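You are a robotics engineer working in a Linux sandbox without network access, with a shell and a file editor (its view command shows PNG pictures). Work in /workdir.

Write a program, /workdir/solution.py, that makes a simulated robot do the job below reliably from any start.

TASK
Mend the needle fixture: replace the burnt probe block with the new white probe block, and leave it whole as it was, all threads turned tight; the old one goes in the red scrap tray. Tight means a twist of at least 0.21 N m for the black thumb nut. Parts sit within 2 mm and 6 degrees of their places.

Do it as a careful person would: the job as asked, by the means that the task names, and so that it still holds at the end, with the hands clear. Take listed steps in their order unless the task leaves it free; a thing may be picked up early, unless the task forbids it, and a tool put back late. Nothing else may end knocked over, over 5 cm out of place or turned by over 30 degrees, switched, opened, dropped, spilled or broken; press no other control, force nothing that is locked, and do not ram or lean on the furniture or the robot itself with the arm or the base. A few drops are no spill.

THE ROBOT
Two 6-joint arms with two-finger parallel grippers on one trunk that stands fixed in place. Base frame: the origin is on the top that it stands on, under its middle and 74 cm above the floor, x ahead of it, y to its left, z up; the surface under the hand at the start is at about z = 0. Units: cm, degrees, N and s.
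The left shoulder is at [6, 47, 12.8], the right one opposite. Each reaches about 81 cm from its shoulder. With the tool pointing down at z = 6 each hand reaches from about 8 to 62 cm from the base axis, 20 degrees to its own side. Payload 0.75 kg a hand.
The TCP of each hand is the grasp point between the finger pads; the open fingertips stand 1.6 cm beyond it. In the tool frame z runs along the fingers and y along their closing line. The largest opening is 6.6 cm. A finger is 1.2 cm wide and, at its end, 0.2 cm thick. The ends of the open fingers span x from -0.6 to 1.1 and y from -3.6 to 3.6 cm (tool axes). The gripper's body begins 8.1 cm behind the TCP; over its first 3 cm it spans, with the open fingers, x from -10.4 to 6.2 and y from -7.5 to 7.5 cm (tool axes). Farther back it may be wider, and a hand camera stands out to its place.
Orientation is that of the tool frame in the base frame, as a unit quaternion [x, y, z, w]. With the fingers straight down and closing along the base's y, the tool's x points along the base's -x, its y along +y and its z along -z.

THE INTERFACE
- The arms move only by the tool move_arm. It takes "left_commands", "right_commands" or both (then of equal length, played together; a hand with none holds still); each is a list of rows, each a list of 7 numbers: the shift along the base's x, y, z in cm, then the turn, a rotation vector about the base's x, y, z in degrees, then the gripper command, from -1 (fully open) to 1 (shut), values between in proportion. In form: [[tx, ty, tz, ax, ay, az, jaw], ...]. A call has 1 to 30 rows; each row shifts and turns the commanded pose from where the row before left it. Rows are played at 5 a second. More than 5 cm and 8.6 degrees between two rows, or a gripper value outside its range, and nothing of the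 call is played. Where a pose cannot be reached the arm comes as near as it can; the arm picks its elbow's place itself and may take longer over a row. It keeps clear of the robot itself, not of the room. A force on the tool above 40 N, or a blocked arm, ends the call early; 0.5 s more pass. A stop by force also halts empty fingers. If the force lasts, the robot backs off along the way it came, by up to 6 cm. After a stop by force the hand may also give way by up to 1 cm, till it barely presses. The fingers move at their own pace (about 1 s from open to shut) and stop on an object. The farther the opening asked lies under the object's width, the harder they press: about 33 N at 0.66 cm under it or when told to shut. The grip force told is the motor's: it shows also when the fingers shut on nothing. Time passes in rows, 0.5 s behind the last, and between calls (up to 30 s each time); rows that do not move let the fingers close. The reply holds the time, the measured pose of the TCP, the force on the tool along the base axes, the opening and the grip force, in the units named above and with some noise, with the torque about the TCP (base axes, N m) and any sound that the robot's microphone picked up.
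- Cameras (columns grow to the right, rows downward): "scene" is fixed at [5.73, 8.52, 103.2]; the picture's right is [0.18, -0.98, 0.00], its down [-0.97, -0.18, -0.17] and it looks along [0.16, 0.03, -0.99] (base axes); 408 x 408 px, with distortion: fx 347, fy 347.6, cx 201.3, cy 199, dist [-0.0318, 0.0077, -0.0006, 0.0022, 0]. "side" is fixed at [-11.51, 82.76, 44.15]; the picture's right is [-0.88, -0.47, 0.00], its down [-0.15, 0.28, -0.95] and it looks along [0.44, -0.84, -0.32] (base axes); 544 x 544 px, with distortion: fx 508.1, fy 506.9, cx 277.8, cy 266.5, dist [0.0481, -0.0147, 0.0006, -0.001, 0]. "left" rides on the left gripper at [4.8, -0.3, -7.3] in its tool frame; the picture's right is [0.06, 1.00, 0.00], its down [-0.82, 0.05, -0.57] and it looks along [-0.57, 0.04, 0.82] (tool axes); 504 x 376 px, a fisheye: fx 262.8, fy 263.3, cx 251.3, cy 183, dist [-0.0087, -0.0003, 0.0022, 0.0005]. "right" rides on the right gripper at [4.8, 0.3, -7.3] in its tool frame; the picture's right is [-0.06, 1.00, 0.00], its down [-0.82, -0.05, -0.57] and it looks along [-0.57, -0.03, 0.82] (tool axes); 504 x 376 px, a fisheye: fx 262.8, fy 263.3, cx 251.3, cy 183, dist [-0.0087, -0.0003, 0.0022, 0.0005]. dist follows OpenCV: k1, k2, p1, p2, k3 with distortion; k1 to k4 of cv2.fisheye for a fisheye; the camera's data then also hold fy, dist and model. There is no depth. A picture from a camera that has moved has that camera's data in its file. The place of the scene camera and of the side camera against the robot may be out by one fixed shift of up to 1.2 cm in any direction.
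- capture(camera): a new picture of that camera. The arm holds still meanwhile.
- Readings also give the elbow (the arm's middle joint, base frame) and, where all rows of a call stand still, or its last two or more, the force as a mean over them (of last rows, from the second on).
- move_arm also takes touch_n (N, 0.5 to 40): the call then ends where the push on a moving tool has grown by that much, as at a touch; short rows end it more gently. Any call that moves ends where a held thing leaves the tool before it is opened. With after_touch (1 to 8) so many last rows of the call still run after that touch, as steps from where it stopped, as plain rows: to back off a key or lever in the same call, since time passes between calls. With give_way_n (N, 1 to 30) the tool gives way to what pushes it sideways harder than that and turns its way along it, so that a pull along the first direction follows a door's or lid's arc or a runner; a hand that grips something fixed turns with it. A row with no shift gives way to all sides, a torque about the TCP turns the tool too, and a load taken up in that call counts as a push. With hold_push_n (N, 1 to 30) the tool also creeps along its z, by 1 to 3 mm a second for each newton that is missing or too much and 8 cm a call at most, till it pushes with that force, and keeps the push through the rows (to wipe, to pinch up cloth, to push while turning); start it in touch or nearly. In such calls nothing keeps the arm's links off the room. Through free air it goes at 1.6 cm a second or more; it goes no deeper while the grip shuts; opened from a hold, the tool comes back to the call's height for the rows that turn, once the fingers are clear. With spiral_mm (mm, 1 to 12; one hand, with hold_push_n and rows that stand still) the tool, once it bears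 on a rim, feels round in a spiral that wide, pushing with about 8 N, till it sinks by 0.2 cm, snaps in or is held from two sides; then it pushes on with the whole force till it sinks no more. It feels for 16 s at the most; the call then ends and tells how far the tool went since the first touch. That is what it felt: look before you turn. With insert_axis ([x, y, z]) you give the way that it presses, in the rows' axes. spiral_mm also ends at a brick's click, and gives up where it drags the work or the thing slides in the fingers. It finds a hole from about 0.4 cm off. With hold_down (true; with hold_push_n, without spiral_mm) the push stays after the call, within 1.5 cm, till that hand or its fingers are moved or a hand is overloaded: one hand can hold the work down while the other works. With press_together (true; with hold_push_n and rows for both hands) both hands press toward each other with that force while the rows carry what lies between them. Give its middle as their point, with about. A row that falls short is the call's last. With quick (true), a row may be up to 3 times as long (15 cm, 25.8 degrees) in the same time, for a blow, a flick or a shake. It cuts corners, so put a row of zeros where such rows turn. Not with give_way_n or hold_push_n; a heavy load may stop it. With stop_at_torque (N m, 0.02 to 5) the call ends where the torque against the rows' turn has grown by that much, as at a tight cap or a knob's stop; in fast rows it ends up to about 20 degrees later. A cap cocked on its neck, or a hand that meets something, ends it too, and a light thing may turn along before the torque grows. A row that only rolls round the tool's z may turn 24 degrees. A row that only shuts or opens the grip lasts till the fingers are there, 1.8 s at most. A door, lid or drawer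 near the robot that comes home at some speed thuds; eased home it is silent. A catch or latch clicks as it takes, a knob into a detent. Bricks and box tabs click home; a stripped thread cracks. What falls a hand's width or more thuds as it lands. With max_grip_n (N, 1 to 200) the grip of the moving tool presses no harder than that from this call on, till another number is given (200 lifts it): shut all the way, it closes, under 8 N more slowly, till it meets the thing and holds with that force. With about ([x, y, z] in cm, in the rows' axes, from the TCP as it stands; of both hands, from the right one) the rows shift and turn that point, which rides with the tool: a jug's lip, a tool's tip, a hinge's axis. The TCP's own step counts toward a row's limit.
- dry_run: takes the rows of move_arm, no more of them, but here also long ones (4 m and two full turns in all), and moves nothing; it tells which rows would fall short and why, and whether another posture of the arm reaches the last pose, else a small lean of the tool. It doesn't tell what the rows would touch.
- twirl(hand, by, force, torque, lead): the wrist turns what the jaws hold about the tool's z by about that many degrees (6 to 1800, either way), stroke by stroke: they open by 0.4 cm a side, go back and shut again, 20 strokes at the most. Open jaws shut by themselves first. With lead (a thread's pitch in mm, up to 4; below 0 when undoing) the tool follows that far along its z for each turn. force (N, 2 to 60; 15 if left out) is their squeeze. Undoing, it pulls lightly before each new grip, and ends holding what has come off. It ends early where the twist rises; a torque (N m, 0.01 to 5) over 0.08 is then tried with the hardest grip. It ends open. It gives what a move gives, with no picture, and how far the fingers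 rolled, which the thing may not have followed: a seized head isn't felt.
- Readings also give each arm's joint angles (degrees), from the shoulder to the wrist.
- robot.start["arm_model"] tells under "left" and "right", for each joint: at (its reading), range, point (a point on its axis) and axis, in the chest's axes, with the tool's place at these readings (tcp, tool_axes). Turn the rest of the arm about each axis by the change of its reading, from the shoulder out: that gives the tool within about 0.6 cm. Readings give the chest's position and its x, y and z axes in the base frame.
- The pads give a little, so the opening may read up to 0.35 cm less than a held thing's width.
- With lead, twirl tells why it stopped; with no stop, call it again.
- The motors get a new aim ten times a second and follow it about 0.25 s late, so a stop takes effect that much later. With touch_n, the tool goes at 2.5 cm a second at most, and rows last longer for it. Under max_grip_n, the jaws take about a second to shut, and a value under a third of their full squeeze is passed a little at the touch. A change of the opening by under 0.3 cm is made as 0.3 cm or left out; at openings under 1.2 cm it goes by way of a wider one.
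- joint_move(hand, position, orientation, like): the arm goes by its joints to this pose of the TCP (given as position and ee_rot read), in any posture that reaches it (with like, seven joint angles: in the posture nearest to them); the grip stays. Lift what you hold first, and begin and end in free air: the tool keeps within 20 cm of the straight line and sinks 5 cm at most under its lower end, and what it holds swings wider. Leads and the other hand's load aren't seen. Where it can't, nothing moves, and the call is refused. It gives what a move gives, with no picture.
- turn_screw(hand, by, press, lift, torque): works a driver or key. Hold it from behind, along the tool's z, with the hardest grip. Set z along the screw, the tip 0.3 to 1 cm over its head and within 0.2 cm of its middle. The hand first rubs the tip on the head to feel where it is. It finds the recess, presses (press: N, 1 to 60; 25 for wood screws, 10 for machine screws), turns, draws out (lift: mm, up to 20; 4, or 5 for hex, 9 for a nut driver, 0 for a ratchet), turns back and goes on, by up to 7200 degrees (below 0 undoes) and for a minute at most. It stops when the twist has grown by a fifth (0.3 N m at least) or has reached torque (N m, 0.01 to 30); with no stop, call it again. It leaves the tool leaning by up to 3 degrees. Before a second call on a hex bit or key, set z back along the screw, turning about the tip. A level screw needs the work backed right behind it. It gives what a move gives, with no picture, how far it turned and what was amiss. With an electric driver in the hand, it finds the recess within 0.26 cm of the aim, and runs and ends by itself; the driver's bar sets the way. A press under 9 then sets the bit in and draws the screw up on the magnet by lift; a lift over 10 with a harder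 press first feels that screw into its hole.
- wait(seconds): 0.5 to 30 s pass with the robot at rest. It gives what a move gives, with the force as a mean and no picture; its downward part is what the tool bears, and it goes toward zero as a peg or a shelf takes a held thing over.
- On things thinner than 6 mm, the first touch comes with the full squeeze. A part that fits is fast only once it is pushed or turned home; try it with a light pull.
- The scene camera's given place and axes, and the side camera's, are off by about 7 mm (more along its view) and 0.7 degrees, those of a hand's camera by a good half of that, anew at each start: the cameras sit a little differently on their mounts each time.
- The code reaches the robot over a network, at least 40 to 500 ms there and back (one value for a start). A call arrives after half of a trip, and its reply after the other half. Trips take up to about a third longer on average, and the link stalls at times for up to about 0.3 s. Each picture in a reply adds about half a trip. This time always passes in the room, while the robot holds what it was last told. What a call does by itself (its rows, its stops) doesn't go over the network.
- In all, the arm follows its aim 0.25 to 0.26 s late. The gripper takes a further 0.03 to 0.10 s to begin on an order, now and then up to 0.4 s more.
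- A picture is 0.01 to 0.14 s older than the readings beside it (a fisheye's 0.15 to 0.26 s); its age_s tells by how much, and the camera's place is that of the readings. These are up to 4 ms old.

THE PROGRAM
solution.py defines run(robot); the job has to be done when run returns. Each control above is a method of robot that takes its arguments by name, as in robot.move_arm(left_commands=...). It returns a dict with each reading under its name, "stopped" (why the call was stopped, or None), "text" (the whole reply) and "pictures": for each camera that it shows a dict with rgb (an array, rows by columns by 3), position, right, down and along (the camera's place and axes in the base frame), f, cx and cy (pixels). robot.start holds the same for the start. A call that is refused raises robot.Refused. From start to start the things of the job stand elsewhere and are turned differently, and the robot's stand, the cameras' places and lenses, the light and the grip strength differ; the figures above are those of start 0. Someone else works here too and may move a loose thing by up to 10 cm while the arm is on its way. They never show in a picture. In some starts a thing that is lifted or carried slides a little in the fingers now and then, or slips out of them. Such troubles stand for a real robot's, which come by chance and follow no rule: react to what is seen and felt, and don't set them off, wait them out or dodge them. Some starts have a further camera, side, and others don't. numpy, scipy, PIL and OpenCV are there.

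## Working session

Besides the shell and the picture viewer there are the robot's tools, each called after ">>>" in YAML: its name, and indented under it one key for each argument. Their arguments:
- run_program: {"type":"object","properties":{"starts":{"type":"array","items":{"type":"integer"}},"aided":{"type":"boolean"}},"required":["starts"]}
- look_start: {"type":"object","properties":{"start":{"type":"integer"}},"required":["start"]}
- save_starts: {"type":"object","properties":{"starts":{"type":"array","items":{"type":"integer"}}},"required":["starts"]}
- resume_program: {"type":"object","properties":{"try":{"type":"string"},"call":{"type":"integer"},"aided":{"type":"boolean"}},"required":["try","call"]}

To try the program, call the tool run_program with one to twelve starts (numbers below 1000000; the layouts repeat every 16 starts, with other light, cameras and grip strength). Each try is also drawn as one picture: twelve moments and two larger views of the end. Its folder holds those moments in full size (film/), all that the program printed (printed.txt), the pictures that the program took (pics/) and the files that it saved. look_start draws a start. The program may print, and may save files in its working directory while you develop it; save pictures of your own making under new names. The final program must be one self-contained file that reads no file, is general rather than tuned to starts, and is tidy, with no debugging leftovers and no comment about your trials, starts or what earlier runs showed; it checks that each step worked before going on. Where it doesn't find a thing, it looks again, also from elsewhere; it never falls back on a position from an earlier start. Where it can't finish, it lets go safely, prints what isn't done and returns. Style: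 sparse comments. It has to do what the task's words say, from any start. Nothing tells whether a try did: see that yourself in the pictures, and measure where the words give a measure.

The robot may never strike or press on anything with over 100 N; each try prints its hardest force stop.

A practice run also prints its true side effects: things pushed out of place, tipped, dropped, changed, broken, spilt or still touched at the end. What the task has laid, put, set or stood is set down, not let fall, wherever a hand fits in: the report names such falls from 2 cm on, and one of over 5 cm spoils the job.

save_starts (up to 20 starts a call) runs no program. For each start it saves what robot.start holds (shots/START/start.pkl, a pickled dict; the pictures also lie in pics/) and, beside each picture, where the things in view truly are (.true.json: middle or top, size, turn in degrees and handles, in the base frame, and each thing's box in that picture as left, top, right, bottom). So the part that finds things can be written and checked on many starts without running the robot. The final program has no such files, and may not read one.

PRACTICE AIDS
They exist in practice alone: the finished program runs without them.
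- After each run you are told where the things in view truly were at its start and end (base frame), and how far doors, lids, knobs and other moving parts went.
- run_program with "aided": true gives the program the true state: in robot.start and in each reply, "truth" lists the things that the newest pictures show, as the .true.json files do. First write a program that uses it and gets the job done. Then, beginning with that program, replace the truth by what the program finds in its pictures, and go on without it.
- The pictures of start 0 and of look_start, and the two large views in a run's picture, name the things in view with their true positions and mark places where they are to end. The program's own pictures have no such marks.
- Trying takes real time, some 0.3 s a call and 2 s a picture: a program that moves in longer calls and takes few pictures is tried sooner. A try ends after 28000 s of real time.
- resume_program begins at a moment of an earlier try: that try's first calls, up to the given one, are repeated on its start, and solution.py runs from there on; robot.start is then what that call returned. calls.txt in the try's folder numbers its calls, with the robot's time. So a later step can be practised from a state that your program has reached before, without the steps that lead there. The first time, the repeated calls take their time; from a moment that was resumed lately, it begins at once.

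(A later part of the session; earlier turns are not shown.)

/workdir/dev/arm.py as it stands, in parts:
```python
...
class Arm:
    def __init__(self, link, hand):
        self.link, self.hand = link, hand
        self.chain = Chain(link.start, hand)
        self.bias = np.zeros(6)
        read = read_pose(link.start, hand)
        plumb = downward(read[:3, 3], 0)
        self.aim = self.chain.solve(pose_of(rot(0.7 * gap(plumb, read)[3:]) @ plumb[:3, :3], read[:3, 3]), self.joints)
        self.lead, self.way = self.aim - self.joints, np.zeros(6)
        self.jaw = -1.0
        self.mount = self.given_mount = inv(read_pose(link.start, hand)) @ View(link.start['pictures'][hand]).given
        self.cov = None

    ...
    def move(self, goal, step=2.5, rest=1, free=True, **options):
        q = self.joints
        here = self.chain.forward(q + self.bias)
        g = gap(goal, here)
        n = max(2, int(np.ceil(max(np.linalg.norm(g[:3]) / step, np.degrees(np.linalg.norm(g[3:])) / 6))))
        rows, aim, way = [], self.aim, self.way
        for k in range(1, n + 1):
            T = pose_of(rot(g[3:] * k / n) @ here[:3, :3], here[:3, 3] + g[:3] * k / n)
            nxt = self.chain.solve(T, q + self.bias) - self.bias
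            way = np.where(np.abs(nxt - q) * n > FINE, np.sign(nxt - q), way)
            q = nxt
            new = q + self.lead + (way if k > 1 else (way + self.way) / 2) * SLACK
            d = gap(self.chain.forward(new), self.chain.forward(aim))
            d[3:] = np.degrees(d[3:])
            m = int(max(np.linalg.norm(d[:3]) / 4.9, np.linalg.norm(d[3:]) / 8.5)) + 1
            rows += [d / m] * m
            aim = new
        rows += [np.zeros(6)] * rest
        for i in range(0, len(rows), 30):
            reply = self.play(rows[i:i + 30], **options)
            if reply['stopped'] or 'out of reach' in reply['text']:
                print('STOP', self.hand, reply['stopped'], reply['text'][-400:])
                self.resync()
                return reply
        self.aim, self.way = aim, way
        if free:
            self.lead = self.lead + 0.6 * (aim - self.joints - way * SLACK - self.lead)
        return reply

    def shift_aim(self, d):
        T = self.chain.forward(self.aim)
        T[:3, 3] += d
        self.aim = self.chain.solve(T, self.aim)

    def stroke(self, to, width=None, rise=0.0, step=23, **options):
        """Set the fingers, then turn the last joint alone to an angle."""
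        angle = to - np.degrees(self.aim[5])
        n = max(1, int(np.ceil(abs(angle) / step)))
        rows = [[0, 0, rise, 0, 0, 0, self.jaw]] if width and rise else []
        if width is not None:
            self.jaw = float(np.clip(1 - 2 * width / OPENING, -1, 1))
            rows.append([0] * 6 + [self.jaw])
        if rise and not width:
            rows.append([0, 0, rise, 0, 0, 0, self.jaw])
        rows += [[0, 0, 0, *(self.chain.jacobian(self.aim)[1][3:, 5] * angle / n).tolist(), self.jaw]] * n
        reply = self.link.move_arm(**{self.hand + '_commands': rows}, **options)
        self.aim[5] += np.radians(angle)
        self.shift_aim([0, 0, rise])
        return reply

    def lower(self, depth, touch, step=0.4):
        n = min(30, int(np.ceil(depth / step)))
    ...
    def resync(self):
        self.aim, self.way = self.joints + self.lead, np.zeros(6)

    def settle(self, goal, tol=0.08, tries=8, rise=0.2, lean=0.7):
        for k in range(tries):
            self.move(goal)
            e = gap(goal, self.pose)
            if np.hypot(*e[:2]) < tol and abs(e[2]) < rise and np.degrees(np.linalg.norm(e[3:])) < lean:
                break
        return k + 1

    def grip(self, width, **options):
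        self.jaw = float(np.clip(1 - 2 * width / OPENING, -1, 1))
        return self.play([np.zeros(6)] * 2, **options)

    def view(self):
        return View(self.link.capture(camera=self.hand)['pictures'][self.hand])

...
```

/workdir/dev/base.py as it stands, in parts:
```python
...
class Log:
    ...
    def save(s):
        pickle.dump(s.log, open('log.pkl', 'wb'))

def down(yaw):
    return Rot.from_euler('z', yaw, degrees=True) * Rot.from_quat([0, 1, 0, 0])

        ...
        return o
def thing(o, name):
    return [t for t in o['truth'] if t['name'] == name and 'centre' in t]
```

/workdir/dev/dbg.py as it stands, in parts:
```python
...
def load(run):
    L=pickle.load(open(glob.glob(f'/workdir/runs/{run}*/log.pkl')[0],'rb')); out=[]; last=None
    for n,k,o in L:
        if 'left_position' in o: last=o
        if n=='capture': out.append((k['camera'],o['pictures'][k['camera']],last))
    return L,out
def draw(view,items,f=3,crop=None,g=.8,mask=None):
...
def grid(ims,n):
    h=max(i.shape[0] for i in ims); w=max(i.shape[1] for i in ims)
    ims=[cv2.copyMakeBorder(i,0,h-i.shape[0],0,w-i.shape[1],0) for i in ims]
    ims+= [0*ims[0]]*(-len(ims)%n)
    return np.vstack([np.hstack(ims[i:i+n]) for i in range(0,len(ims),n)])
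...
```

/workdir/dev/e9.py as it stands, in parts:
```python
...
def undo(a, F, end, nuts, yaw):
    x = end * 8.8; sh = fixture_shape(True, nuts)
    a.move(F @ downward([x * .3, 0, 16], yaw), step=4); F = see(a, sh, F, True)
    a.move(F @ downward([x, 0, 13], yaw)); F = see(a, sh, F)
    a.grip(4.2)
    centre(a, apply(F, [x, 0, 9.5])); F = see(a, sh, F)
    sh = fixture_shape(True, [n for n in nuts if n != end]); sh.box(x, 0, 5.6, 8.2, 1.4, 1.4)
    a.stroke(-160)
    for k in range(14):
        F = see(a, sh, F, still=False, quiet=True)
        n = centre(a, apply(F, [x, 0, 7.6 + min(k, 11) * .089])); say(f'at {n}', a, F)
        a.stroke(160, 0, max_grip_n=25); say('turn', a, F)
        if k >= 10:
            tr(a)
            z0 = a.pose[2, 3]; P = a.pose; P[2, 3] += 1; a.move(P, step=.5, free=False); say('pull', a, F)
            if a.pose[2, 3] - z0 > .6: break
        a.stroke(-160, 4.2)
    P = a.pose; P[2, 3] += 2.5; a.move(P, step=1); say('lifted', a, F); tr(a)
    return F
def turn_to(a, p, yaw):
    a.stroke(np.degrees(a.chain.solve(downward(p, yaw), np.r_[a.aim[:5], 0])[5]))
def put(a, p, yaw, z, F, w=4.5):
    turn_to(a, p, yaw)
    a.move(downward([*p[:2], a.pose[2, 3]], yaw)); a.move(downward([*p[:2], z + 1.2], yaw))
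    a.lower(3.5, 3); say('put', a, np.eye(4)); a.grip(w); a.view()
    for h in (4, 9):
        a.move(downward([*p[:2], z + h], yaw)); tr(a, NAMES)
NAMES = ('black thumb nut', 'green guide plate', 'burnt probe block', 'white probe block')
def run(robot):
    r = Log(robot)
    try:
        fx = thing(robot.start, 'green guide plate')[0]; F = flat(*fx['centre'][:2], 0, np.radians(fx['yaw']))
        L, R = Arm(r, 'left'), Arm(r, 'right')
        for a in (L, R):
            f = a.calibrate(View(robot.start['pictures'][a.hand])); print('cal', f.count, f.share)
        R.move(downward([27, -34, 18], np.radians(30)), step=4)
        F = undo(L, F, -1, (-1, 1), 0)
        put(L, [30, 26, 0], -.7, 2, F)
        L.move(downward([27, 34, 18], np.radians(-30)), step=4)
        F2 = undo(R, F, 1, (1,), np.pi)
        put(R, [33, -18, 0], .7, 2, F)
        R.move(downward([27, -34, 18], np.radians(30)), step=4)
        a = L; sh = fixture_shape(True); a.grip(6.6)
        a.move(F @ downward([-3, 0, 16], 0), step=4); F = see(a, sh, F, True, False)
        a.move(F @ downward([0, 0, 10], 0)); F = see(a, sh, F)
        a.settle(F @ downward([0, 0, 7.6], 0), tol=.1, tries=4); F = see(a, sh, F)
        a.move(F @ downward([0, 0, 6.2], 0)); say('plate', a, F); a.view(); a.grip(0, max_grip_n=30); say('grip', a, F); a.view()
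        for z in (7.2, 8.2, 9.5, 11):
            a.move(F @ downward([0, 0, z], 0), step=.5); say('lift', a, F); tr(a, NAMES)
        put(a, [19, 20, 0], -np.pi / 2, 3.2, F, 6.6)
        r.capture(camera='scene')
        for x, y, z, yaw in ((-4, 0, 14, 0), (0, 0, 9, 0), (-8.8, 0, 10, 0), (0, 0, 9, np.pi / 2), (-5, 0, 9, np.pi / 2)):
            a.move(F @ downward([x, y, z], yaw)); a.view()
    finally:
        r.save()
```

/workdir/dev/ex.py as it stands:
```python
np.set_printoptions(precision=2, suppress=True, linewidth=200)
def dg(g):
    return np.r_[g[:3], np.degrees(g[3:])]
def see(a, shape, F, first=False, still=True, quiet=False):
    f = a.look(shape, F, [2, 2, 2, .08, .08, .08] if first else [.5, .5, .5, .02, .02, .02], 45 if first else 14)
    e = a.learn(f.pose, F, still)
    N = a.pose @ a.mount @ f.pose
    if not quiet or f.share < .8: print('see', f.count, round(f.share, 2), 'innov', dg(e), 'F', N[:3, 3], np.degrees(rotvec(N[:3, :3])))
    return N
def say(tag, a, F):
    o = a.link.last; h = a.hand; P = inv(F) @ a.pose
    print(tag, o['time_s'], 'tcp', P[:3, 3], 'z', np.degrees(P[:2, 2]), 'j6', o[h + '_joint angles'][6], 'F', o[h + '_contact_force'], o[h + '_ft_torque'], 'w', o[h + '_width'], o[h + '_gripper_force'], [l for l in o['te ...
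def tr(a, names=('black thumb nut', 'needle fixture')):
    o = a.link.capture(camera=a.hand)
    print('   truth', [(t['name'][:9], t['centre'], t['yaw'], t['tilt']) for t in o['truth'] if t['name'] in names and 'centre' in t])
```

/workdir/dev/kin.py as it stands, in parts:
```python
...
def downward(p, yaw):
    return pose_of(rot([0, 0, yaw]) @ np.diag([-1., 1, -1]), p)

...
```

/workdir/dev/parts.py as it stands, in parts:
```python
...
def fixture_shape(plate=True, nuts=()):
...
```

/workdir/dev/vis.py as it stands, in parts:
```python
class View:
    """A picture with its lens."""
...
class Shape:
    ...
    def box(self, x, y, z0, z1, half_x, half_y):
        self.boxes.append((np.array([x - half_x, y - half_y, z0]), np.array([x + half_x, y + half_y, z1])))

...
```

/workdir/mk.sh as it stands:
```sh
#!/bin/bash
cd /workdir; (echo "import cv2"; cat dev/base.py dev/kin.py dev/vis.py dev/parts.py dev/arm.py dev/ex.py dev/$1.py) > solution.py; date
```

View /workdir/tmp/a.png

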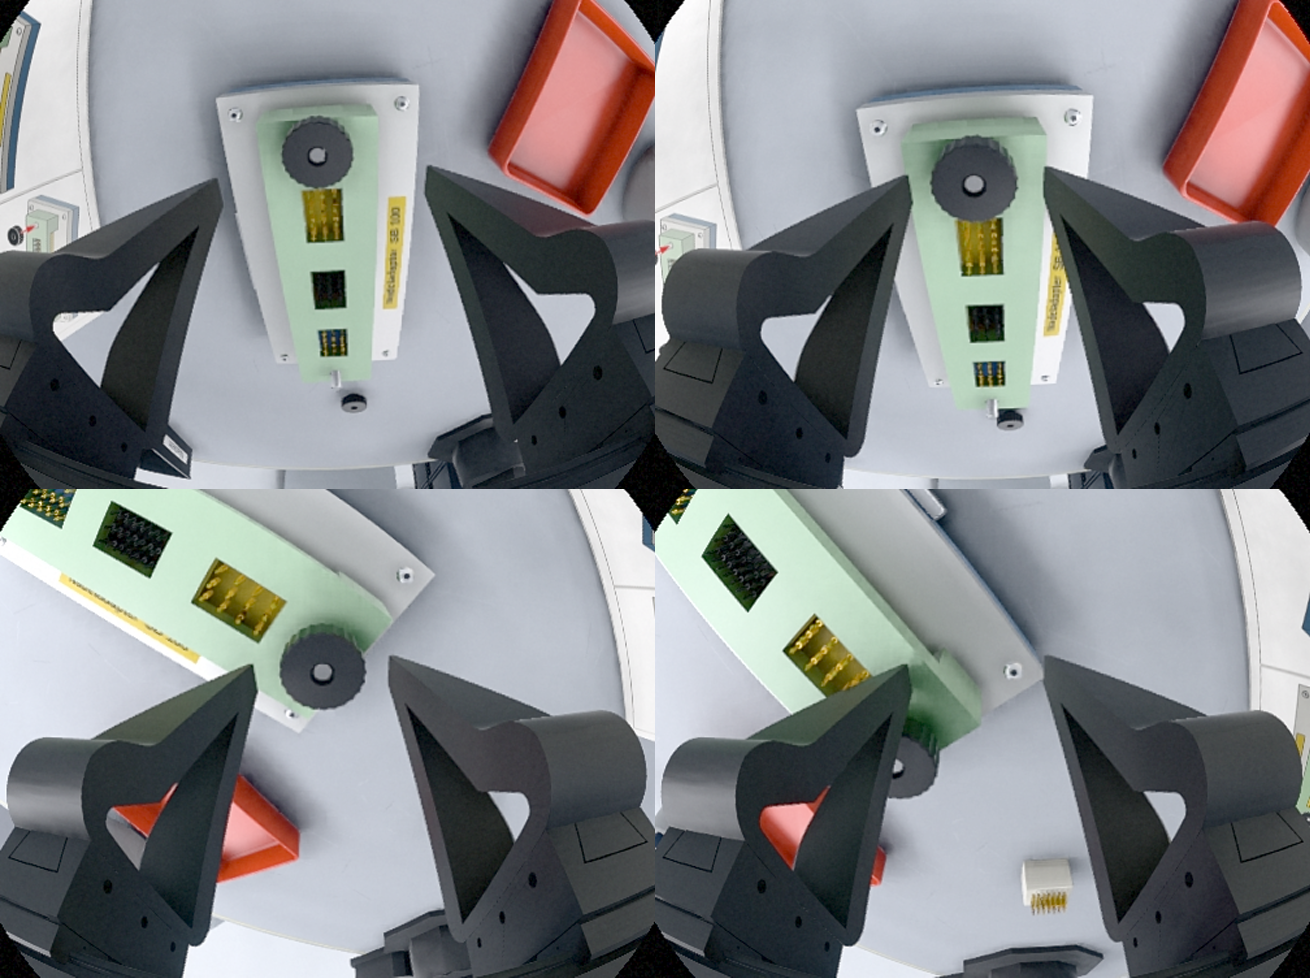

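```bash
cd /workdir && python3 - <<'E'
s=open('dev/arm.py').read()
s=s.replace("""        angle = to - np.degrees(self.aim[5])
""","""        angle = to * self.sense - np.degrees(self.aim[5])
""")
s=s.replace("""        self.aim[5] += np.radians(angle)
        self.shift_aim([0, 0, rise])
""","""        self.aim[5] += np.radians(angle)
        self.shift_aim([0, 0, rise])
        if reply['stopped']:
            self.resync()
""")
s=s.replace("""        self.bias = np.zeros(6)
""","""        self.bias = np.zeros(6)
        self.sense = np.sign(self.chain.axis[5, 2])
""")
s=s.replace("""        self.aim, self.way = self.joints + self.lead, np.zeros(6)""","""        self.aim, self.way = self.joints, np.zeros(6)""")
s=s.replace("reply['text'][-400:]","reply['text'][-200:]")
open('dev/arm.py','w').write(s)
s=open('dev/base.py').read()
s=s[:s.index('def down(')]+'''    def mark(s, name, state):
        import copyreg, io
        f = io.BytesIO(); p = pickle.Pickler(f); p.persistent_id = lambda o: 'link' if o is s else (o.__name__ if isinstance(o, type) and globals().get(o.__name__) is o else None)
        p.dump(state); open(f'mark_{name}.pkl', 'wb').write(f.getvalue())
        print('MARK', name, 'call', s.before + len(s.log) - 1)
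    def restore(s, path):
        u = pickle.Unpickler(open(path, 'rb')); u.persistent_load = lambda i: s if i == 'link' else globals()[i]
        return u.load()
    before = 0

'''+s[s.index('def thing('):]
open('dev/base.py','w').write(s)
s=open('dev/e9.py').read()
s=s.replace("a.stroke(np.degrees(","a.stroke(a.sense * np.degrees(")
s=s.replace("max_grip_n=25); say('turn', a, F)","max_grip_n=25); say('turn', a, F); assert a.width > 2.4")
s=s.replace("if k >= 10:","if k >= 8:\n            tr(a)").replace("            tr(a)\n            tr(a)\n","            tr(a)\n")
s=s.replace("        a = L; sh = fixture_shape(True); a.grip(6.6)","        r.mark('nuts', (L, R, F))\n        a = L; sh = fixture_shape(True); a.grip(6.6)")
s=s.replace("        r.capture(camera='scene')","        r.mark('plate', (L, R, F))\n        r.capture(camera='scene')")
s=s.replace("say('lift', a, F); tr(a, NAMES)","say('lift', a, F); tr(a, NAMES); assert r.last['left_contact_force'][2] > -15")
s=s.replace("a.move(F @ downward([x, y, z], yaw)); a.view()","a.move(F @ downward([x, y, z], yaw)); a.view()\n        r.mark('end', (L, R, F))")
open('dev/e9.py','w').write(s)
E
tail -22 dev/base.py; ./mk.sh e9; head -5 runs/012_start2/calls.txt | cut -c1-200
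```

```text
                out = getattr(s.r, name)(**k)
            except s.Refused as e:
                print('REFUSED', name, e); raise
            s.log.append((name, k, out))
            if 'left_position' in out: s.last = out
            return out
        return f
    def save(s):
        pickle.dump(s.log, open('log.pkl', 'wb'))

    def mark(s, name, state):
        import copyreg, io
        f = io.BytesIO(); p = pickle.Pickler(f); p.persistent_id = lambda o: 'link' if o is s else (o.__name__ if isinstance(o, type) and globals().get(o.__name__) is o else None)
        p.dump(state); open(f'mark_{name}.pkl', 'wb').write(f.getvalue())
        print('MARK', name, 'call', s.before + len(s.log) - 1)
    def restore(s, path):
        u = pickle.Unpickler(open(path, 'rb')); u.persistent_load = lambda i: s if i == 'link' else globals()[i]
        return u.load()
    before = 0

def thing(o, name):
    return [t for t in o['truth'] if t['name'] == name and 'centre' in t]
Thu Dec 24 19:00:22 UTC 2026
1 2.5 s move_arm
2 6.3 s move_arm
3 6.5 s capture
4 8.4 s move_arm
5 8.5 s capture
```

>>> run_program:
  starts: [2]
  aided: true

```text
start 2: the program ran to its end; ended at 288 s after 178 calls; force stops 0; side effects: none; picture: runs/013_start2/film.png
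truly, at the start (base frame, cm): needle fixture middle [31.6, 3.8, 3.5], turned -90.0 degrees; blue probe block middle [31.3, 8.8, 3.9], turned -90.0 degrees; white probe block middle [24.2, -23.4, 2.1], turned 140.0 degrees; yellow probe block middle [31.3, -1.2, 3.9], turned -90.0 degrees; green guide plate middle [31.3, 3.8, 4.3], turned -90.0 degrees; black thumb nut middle [31.3, 12.6, 6.4], turned -90.0 degrees; black thumb nut middle [31.3, -5.0, 6.4], turned -90.0 degrees; burnt probe block middle [31.3, 3.8, 3.9], turned -90.0 degrees; red scrap tray top [13.7, -6.3, 0.4], turned -112.0 degrees; fixture leaflet middle [55.7, -12.8, 13.3], turned -106.0 degrees; red scrap tray middle [13.7, -6.3, 1.4], turned -112.0 degrees
truly, at the end (base frame, cm): needle fixture middle [31.3, 3.6, 3.5], turned -92.0 degrees; blue probe block middle [31.1, 8.6, 3.9], turned -92.0 degrees; white probe block middle [24.2, -23.4, 2.1], turned 140.0 degrees; yellow probe block middle [30.9, -1.3, 3.9], turned -92.0 degrees; green guide plate middle [18.7, 20.2, 1.3], turned -91.0 degrees; black thumb nut middle [29.6, 26.3, 0.8], turned 116.0 degrees; black thumb nut middle [33.2, -18.0, 0.8], turned 83.0 degrees; burnt probe block middle [31.0, 3.6, 3.9], turned -92.0 degrees; red scrap tray top [13.7, -6.3, 0.4], turned -112.0 degrees; red scrap tray middle [13.7, -6.3, 1.4], turned -112.0 degrees; fixture leaflet middle [55.7, -12.8, 13.3], turned -106.0 degrees
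 ] F [31.45  3.44 -0.02] [  0.1    0.02 -91.71]
see 353 0.96 innov [-0.01 -0.02  0.02 -0.    0.08 -0.03] F [31.42  3.45 -0.01] [  0.06  -0.05 -91.72]
plate 256.1 tcp [0.1  0.14 6.47] z [0.22 0.34] j6 -30.9 F [0.8, -1.1, 2.1] [0.1, 0.09, 0.02] w 6.57 0.0 
grip 258.0 tcp [0.11 0.12 6.43] z [0.31 0.27] j6 -30.9 F [0.0, 0.0, 6.9] [0.07, -0.08, -0.05] w 5.36 31.1 
lift 259.4 tcp [0.09 0.02 6.87] z [-0.23 -0.18] j6 -31.0 F [0.3, -0.6, -5.1] [-0.16, -0.08, 0.02] w 5.36 31.7 
   truth [('white pro', [24.2, -23.4, 2.1], 140.0, 0), ('green gui', [31.0, 3.7, 4.8], -92.0, 1), ('black thu', [29.6, 26.3, 0.8], 116.0, 0), ('black thu', [33.2, -18.0, 0.8], 83.0, 0), ('burnt pro', [31.0, 3.6, 3.9], -92.0, 0)]
lift 260.9 tcp [0.09 0.   7.61] z [-0.31 -0.13] j6 -31.0 F [2.5, -3.5, -5.3] [-0.18, -0.1, 0.01] w 5.36 32.1 
   truth [('white pro', [24.2, -23.4, 2.1], 140.0, 0), ('green gui', [31.0, 3.7, 5.5], -92.0, 1), ('black thu', [29.6, 26.3, 0.8], 116.0, 0), ('black thu', [33.2, -18.0, 0.8], 83.0, 0), ('burnt pro', [31.0, 3.6, 3.9], -92.0, 0)]
lift 262.7 tcp [ 0.07 -0.02  9.39] z [0.11 0.1 ] j6 -31.0 F [3.4, -6.2, -7.1] [-0.27, -0.19, 0.07] w 5.36 32.9 
   truth [('white pro', [24.2, -23.4, 2.1], 140.0, 0), ('green gui', [31.0, 3.7, 7.3], -92.0, 0), ('black thu', [29.6, 26.3, 0.8], 116.0, 0), ('black thu', [33.2, -18.0, 0.8], 83.0, 0), ('burnt pro', [31.0, 3.6, 3.9], -92.0, 0)]
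lift 264.4 tcp [-0.28 -0.17 11.  ] z [-0.41 -0.34] j6 -31.5 F [-0.9, -0.1, -4.0] [-0.08, -0.03, -0.04] w 5.36 32.5 
   truth [('white pro', [24.2, -23.4, 2.1], 140.0, 0), ('green gui', [30.8, 4.1, 8.9], -92.0, 1), ('black thu', [29.6, 26.3, 0.8], 116.0, 0), ('black thu', [33.2, -18.0, 0.8], 83.0, 0), ('burnt pro', [31.0, 3.6, 3.9], -92.0, 0)]
put 271.6 tcp [19.09 20.03  3.38] z [ 0.14 -0.38] j6 -25.3 F [0.8, 0.2, 0.0] [-0.33, -0.17, 0.05] w 5.36 32.1 ["stopped in row 6 (left hand): the force on the tool changed by as much as was asked; the commanded pose now lies on the row's line, as far along as the tool got"]
   truth [('white pro', [24.2, -23.4, 2.1], 140.0, 0), ('green gui', [18.7, 20.2, 1.3], -91.0, 0), ('black thu', [29.6, 26.3, 0.8], 116.0, 0), ('black thu', [33.2, -18.0, 0.8], 83.0, 0), ('burnt pro', [31.0, 3.6, 3.9], -92.0, 0)]
   truth [('white pro', [24.2, -23.4, 2.1], 140.0, 0), ('green gui', [18.7, 20.2, 1.3], -91.0, 0), ('black thu', [29.6, 26.3, 0.8], 116.0, 0), ('black thu', [33.2, -18.0, 0.8], 83.0, 0), ('burnt pro', [31.0, 3.6, 3.9], -92.0, 0)]
MARK plate call 167
MARK end call 178
```

```bash
cd /workdir; grep -n 'pull\|lifted\|MARK\|^put' -B1 runs/013_start2/printed.txt | cut -c1-200 | head -30; cat > dev/t.py <<'E'
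exec(open('/workdir/dev/dbg.py').read())
L,caps=load('013_start2')
cv2.imwrite('/workdir/tmp/a.png',grid([draw(View(c[1]),[],1.9,g=.9,crop=(70,0,430,376)) for c in [caps[-7]]+caps[-5:]],3))
E
python3 dev/t.py
```

```text
24-   truth [('needle fi', [31.6, 3.8, 3.5], -90.0, 0), ('black thu', [31.3, 12.7, 7.2], -100.0, 0), ('black thu', [31.3, -5.0, 6.4], -90.0, 0)]
25:pull 118.3 tcp [-8.88 -0.21  9.31] z [-0.09 -0.27] j6 159.1 F [-0.1, 1.3, -2.7] [-0.09, -0.1, -0.02] w 2.88 23.1 
26:lifted 119.7 tcp [-8.97 -0.37 11.58] z [-0.42 -0.52] j6 159.5 F [0.2, 0.1, -3.0] [-0.1, -0.01, -0.05] w 2.88 22.6 
27-   truth [('needle fi', [31.6, 3.8, 3.5], -90.0, 0), ('black thu', [30.9, 13.0, 10.3], -100.0, 1), ('black thu', [31.3, -5.0, 6.4], -90.0, 0)]
28:put 127.2 tcp [29.89 26.22  2.19] z [-0.07  0.03] j6 1.7 F [-0.3, 0.5, 1.1] [-0.11, -0.1, 0.02] w 2.88 23.8 ["stopped in row 5 (left hand): the force on the tool changed by as much as was asked; th
--
52-   truth [('needle fi', [31.3, 3.6, 3.5], -92.0, 0), ('black thu', [29.6, 26.3, 0.8], 116.0, 0), ('black thu', [30.7, -5.2, 7.3], -97.0, 0)]
53:pull 229.1 tcp [ 8.88 -0.08  9.06] z [ 0.67 -0.35] j6 -159.6 F [-0.1, -0.6, -3.0] [0.12, -0.07, 0.0] w 2.82 25.0 
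54:lifted 230.5 tcp [ 8.86 -0.12 11.23] z [ 1.27 -0.59] j6 -159.6 F [0.9, -0.2, -3.6] [0.11, 0.0, 0.02] w 2.82 25.7 
55-   truth [('needle fi', [31.3, 3.6, 3.5], -92.0, 0), ('black thu', [29.6, 26.3, 0.8], 116.0, 0), ('black thu', [30.6, -5.2, 10.1], -97.0, 1)]
56:put 238.5 tcp [ 32.97 -18.06   1.88] z [0.26 0.83] j6 7.3 F [-1.4, -1.0, 0.2] [0.1, -0.11, 0.01] w 2.82 24.9 ["stopped in row 7 (right hand): the force on the tool changed by as much as was asked; 
--
58-   truth [('white pro', [24.2, -23.4, 2.1], 140.0, 0), ('green gui', [31.0, 3.6, 4.3], -92.0, 0), ('black thu', [29.6, 26.3, 0.8], 116.0, 0), ('black thu', [33.2, -18.0, 0.8], 83.0, 0), ('burnt pro
59:MARK nuts call 136
--
72-   truth [('white pro', [24.2, -23.4, 2.1], 140.0, 0), ('green gui', [30.8, 4.1, 8.9], -92.0, 1), ('black thu', [29.6, 26.3, 0.8], 116.0, 0), ('black thu', [33.2, -18.0, 0.8], 83.0, 0), ('burnt pro
73:put 271.6 tcp [19.09 20.03  3.38] z [ 0.14 -0.38] j6 -25.3 F [0.8, 0.2, 0.0] [-0.33, -0.17, 0.05] w 5.36 32.1 ["stopped in row 6 (left hand): the force on the tool changed by as much as was asked; 
--
75-   truth [('white pro', [24.2, -23.4, 2.1], 140.0, 0), ('green gui', [18.7, 20.2, 1.3], -91.0, 0), ('black thu', [29.6, 26.3, 0.8], 116.0, 0), ('black thu', [33.2, -18.0, 0.8], 83.0, 0), ('burnt pr
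76:MARK plate call 167
77:MARK end call 178
```

View /workdir/tmp/a.png

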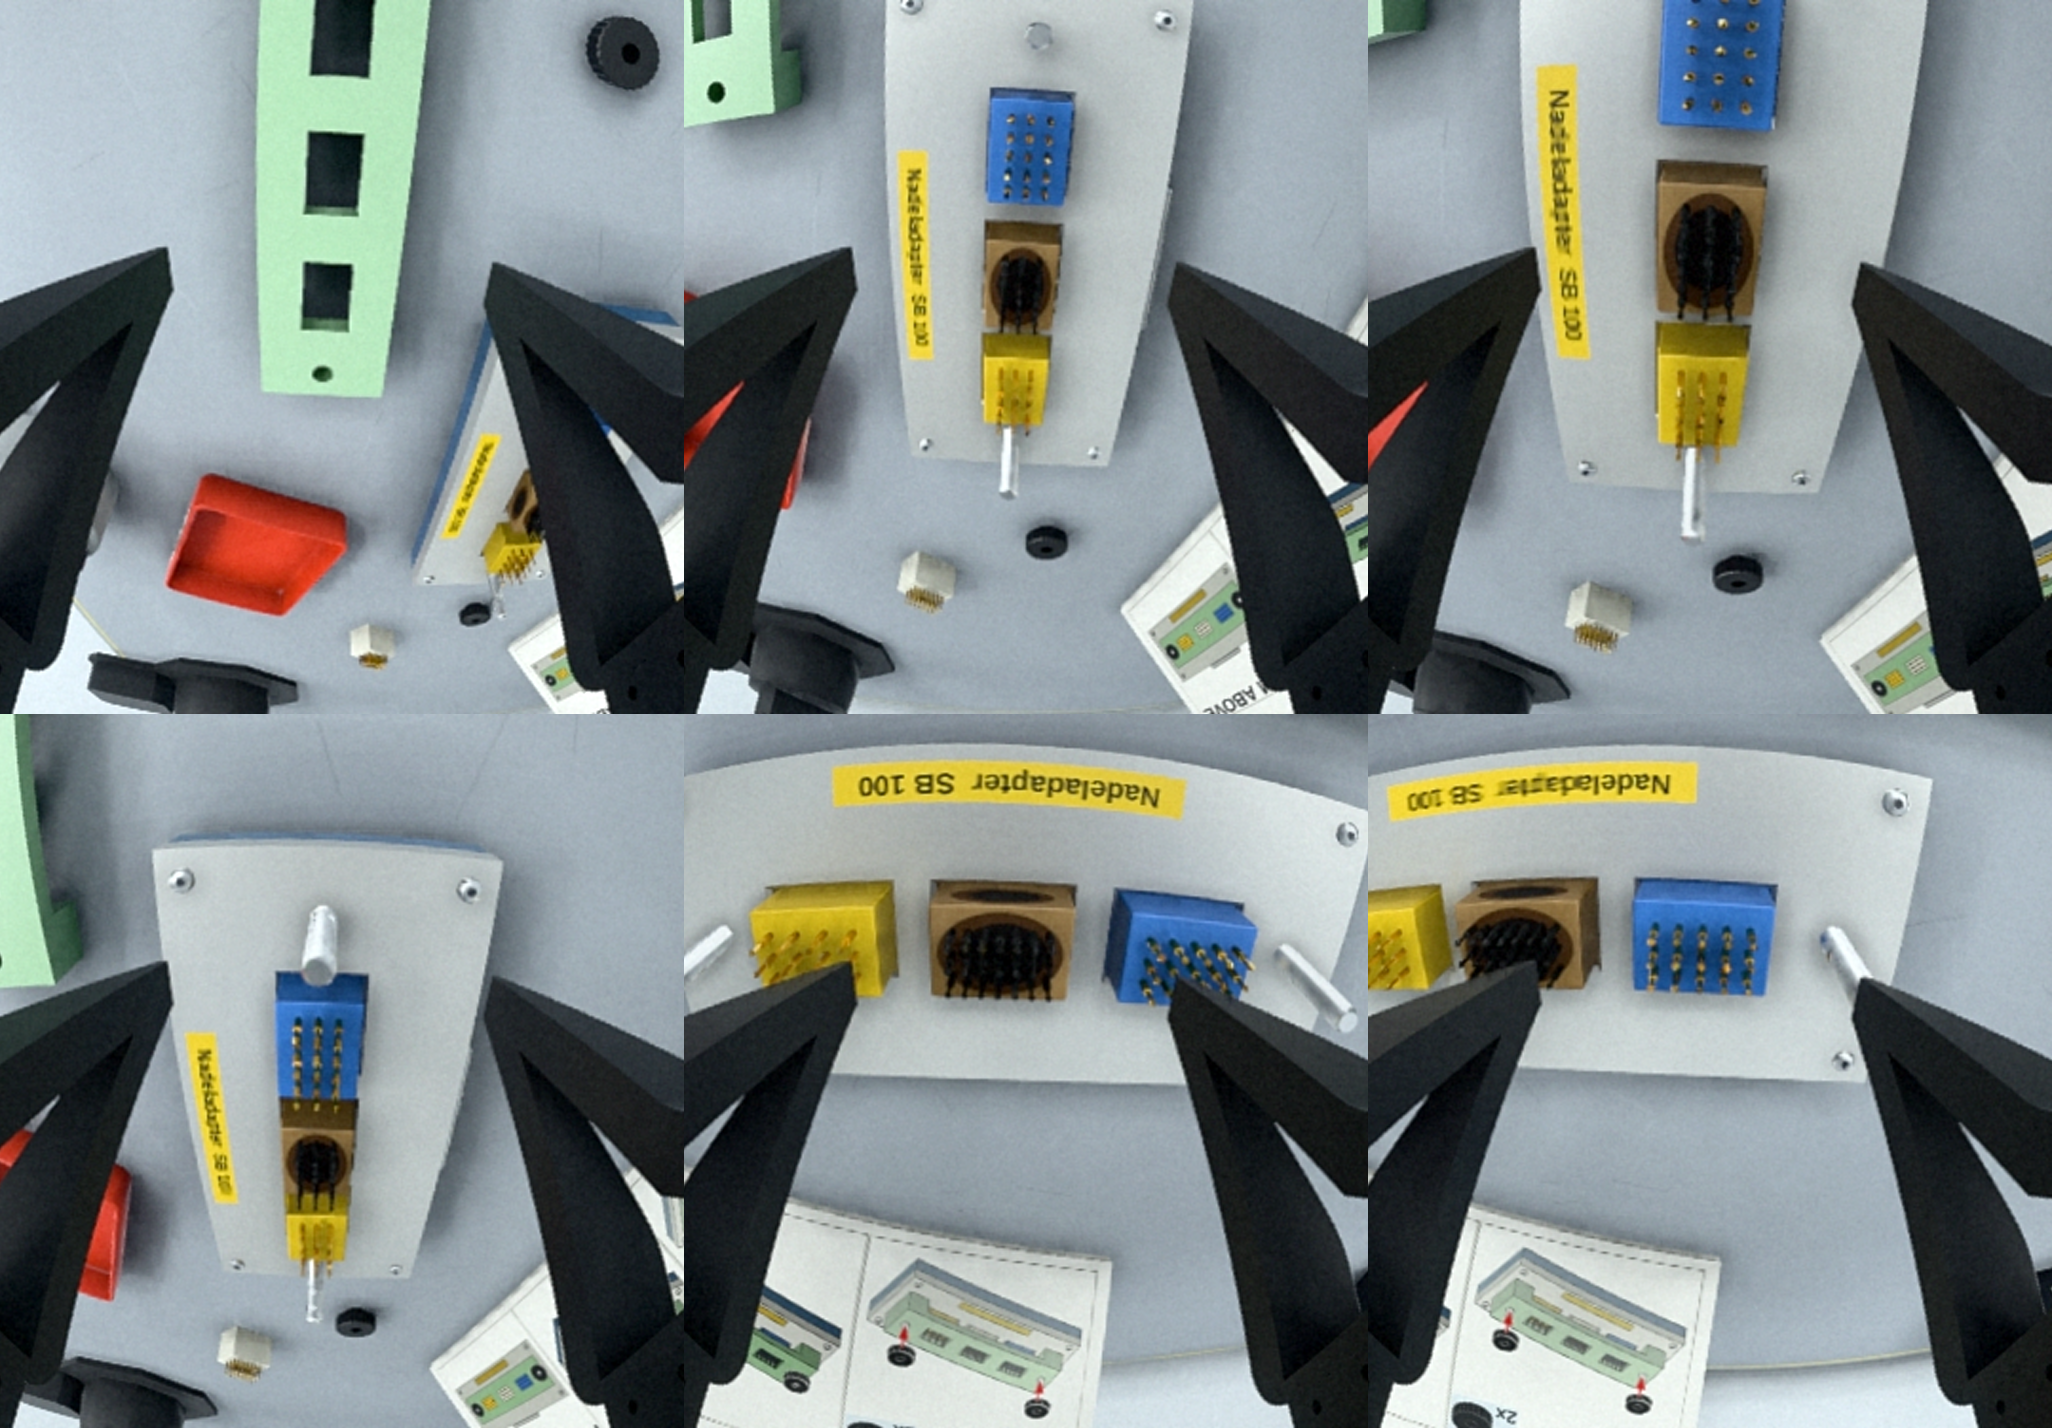

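```bash
cd /workdir && python3 - <<'E'
s=open('dev/e9.py').read()
s=s[:s.index('def run(')]+'''
def run(robot):
    r = Log(robot); r.before = 178
    try:
        print(list(robot.start))
        L, R, F = r.restore('/workdir/runs/013_start2/mark_end.pkl')
        a = L; sh = fixture_shape(False); sh.box(0, 0, 3, 4.6, 7, 1.3)
        a.move(F @ downward([0, 0, 9], 0)); a.grip(4.2); F = see(a, sh, F, still=False)
        a.settle(F @ downward([0, 0, 6.5], 0), tol=.1, tries=4); F = see(a, sh, F)
        a.move(F @ downward([0, 0, 4.95], 0), step=.6); say('block', a, F); a.view(); a.grip(0, max_grip_n=25); say('grip', a, F); a.view()
        for z in (5.8, 7, 9.5):
            a.move(F @ downward([0, 0, z], 0), step=.5); say('lift', a, F); tr(a, NAMES)
        a.move(F @ downward([0, -10, 9.5], 0)); a.view()
        put(a, [13.7, -6.3, 0], np.radians(-112), 3.6, F, 4.2)
        a.move(downward([16, 0, 16], np.radians(90))); a.view()
        for x, y, z, yaw in ((-4, 0, 14, 0), (0, 0, 9, 0), (4, 0, 9, 0), (0, 0, 9, np.pi / 2), (0, 3, 9, np.pi / 2)):
            a.move(F @ downward([x, y, z], yaw)); a.view()
        a.move(downward([27, 34, 18], np.radians(-30)), step=4)
        r.capture(camera='scene')
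        a = R; a.grip(6.6)
        for z, yaw in ((14, 140), (8, 140), (8, 185), (8, 230), (8, 275), (8, 320)):
            turn_to(a, [24.2, -23.4, z], np.radians(yaw))
            a.move(downward([24.2, -23.4, z], np.radians(yaw))); a.view()
        a.move(downward([36, -12, 20], np.radians(180 - 16))); a.view()
        r.mark('end', (L, R, F))
    finally:
        r.save()
'''
open('dev/e10.py','w').write(s)
E
./mk.sh e10
```

```text
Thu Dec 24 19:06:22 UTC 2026
```

>>> resume_program:
  try: "013_start2"
  call: 178
  aided: true

```text
start 2: the program ran to its end; ended at 365 s after 64 calls; force stops 0; side effects: none; picture: runs/014_start2/film.png
truly, at the start (base frame, cm): needle fixture middle [31.6, 3.8, 3.5], turned -90.0 degrees; blue probe block middle [31.3, 8.8, 3.9], turned -90.0 degrees; white probe block middle [24.2, -23.4, 2.1], turned 140.0 degrees; yellow probe block middle [31.3, -1.2, 3.9], turned -90.0 degrees; green guide plate middle [31.3, 3.8, 4.3], turned -90.0 degrees; black thumb nut middle [31.3, 12.6, 6.4], turned -90.0 degrees; black thumb nut middle [31.3, -5.0, 6.4], turned -90.0 degrees; burnt probe block middle [31.3, 3.8, 3.9], turned -90.0 degrees; red scrap tray top [13.7, -6.3, 0.4], turned -112.0 degrees; fixture leaflet middle [55.7, -12.8, 13.3], turned -106.0 degrees; red scrap tray middle [13.7, -6.3, 1.4], turned -112.0 degrees
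truly, at the end (base frame, cm): needle fixture middle [31.3, 3.6, 3.5], turned -92.0 degrees; blue probe block middle [31.1, 8.6, 3.9], turned -92.0 degrees; white probe block middle [23.0, -29.5, 2.1], turned 137.0 degrees; yellow probe block middle [30.9, -1.3, 3.9], turned -92.0 degrees; green guide plate middle [18.7, 20.2, 1.3], turned -91.0 degrees; black thumb nut middle [29.6, 26.3, 0.8], turned 116.0 degrees; black thumb nut middle [33.2, -18.0, 0.8], turned 83.0 degrees; burnt probe block middle [13.0, -5.9, 2.5], turned -112.0 degrees; red scrap tray top [13.7, -6.3, 0.4], turned -112.0 degrees; red scrap tray middle [13.7, -6.3, 1.4], turned -112.0 degrees; fixture leaflet middle [55.7, -12.8, 13.3], turned -106.0 degrees; needle bin middle [63.5, 42.0, 3.0], turned -90.0 degrees
.23 -0.1 ] F [31.41  3.48 -0.04] [  0.16  -0.18 -91.6 ]
block 298.5 tcp [-0.03 -0.06  5.17] z [-0.13  0.03] j6 -30.9 F [-0.2, -1.2, 1.1] [0.14, 0.04, -0.01] w 4.19 0.1 
grip 300.3 tcp [-0.03 -0.04  5.14] z [-0.14  0.19] j6 -30.9 F [0.3, 1.5, 6.2] [0.06, 0.03, -0.01] w 2.48 24.8 
lift 301.6 tcp [-0.05 -0.05  5.31] z [-0.37 -0.07] j6 -30.9 F [2.3, -3.9, -3.5] [-0.17, -0.12, -0.09] w 2.48 25.0 
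   truth [('white pro', [24.2, -23.4, 2.1], 140.0, 0), ('green gui', [18.7, 20.2, 1.3], -91.0, 0), ('black thu', [29.6, 26.3, 0.8], 116.0, 0), ('black thu', [33.2, -18.0, 0.8], 83.0, 0), ('burnt pro', [30.9, 3.7, 4.1], -92.0, 0)]
lift 303.4 tcp [-0.01 -0.1   6.79] z [-0.24 -0.51] j6 -30.9 F [-0.5, -0.2, -2.7] [-0.09, -0.07, 0.0] w 2.48 24.8 
   truth [('white pro', [24.2, -23.4, 2.1], 140.0, 0), ('green gui', [18.7, 20.2, 1.3], -91.0, 0), ('black thu', [29.6, 26.3, 0.8], 116.0, 0), ('black thu', [33.2, -18.0, 0.8], 83.0, 0), ('burnt pro', [30.9, 3.6, 5.5], -92.0, 0)]
lift 305.6 tcp [0.   0.   9.46] z [-0.22 -0.09] j6 -30.9 F [-0.7, -0.4, -2.8] [-0.1, -0.01, 0.01] w 2.48 25.3 
   truth [('white pro', [24.2, -23.4, 2.1], 140.0, 0), ('green gui', [18.7, 20.2, 1.3], -91.0, 0), ('black thu', [29.6, 26.3, 0.8], 116.0, 0), ('black thu', [33.2, -18.0, 0.8], 83.0, 0), ('burnt pro', [31.0, 3.6, 8.2], -92.0, 0)]
put 313.5 tcp [13.55 -6.3   3.58] z [-0.31 -0.3 ] j6 -29.8 F [-0.2, 1.6, 0.4] [-0.09, -0.02, 0.0] w 2.48 24.6 ["stopped in row 6 (left hand): the force on the tool changed by as much as was asked; the commanded pose now lies on the row's line, as far along as the tool got"]
   truth [('white pro', [24.2, -23.4, 2.1], 140.0, 0), ('green gui', [18.7, 20.2, 1.3], -91.0, 0), ('black thu', [29.6, 26.3, 0.8], 116.0, 0), ('black thu', [33.2, -18.0, 0.8], 83.0, 0), ('burnt pro', [13.0, -5.9, 2.5], -112.0, 0)]
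   truth [('white pro', [24.2, -23.4, 2.1], 140.0, 0), ('green gui', [18.7, 20.2, 1.3], -91.0, 0), ('black thu', [29.6, 26.3, 0.8], 116.0, 0), ('black thu', [33.2, -18.0, 0.8], 83.0, 0), ('burnt pro', [13.0, -5.9, 2.5], -112.0, 0)]
STOP left None , 2.8]
right_elbow: [1.4, -49.9, 42.9]
left joints allow a turn about the tool's z of: [0.0, -350.0]
chest position: [-0.0, -0.0, 12.78]
chest axes: [[1.0, 0.0, 0.0], [0.0, 1.0, 0.0], [0.0, 0.0, 1.0]]
STOP right None er); short by 0.8 cm and 6.0 degrees)
right joints allow a turn about the tool's z of: [0.0, -350.0]
chest position: [-0.0, -0.0, 12.78]
chest axes: [[1.0, 0.0, 0.0], [0.0, 1.0, 0.0], [0.0, 0.0, 1.0]]
MARK end call 242
```

```bash
cd /workdir; head -4 runs/014_start2/printed.txt | cut -c1-300; cat > dev/t.py <<'E'
exec(open('/workdir/dev/dbg.py').read())
L,caps=load('014_start2')
print(len(caps),[c[0][0] for c in caps])
cv2.imwrite('/workdir/tmp/a.png',grid([draw(View(caps[i][1]),[],1.7,g=.9,crop=(70,0,430,330)) for i in (3,6,8,11,13,15,18,19,20,21,22,24)],4))
E
python3 dev/t.py
```

```text
['stopped', 'text', 'time_s', 'left_position', 'left_ee_rot', 'left_contact_force', 'left_ft_torque', 'left_width', 'left_gripper_force', 'left_joint angles', 'left_elbow', 'right_position', 'right_ee_rot', 'right_contact_force', 'right_ft_torque', 'right_width', 'right_gripper_force', 'right_joint 
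see 132 0.96 innov [ 0.02 -0.01 -0.01 -0.12  0.27 -0.01] F [31.43  3.46  0.01] [  0.3   -0.11 -91.72]
see 122 0.99 innov [-0.01 -0.02  0.04  0.01  0.23 -0.1 ] F [31.41  3.48 -0.04] [  0.16  -0.18 -91.6 ]
block 298.5 tcp [-0.03 -0.06  5.17] z [-0.13  0.03] j6 -30.9 F [-0.2, -1.2, 1.1] [0.14, 0.04, -0.01] w 4.19 0.1 
25 ['l', 'l', 'l', 'l', 'l', 'l', 'l', 'l', 'l', 'l', 'l', 'l', 'l', 'l', 'l', 'l', 'l', 's', 'r', 'r', 'r', 'r', 'r', 'r', 'r']
```

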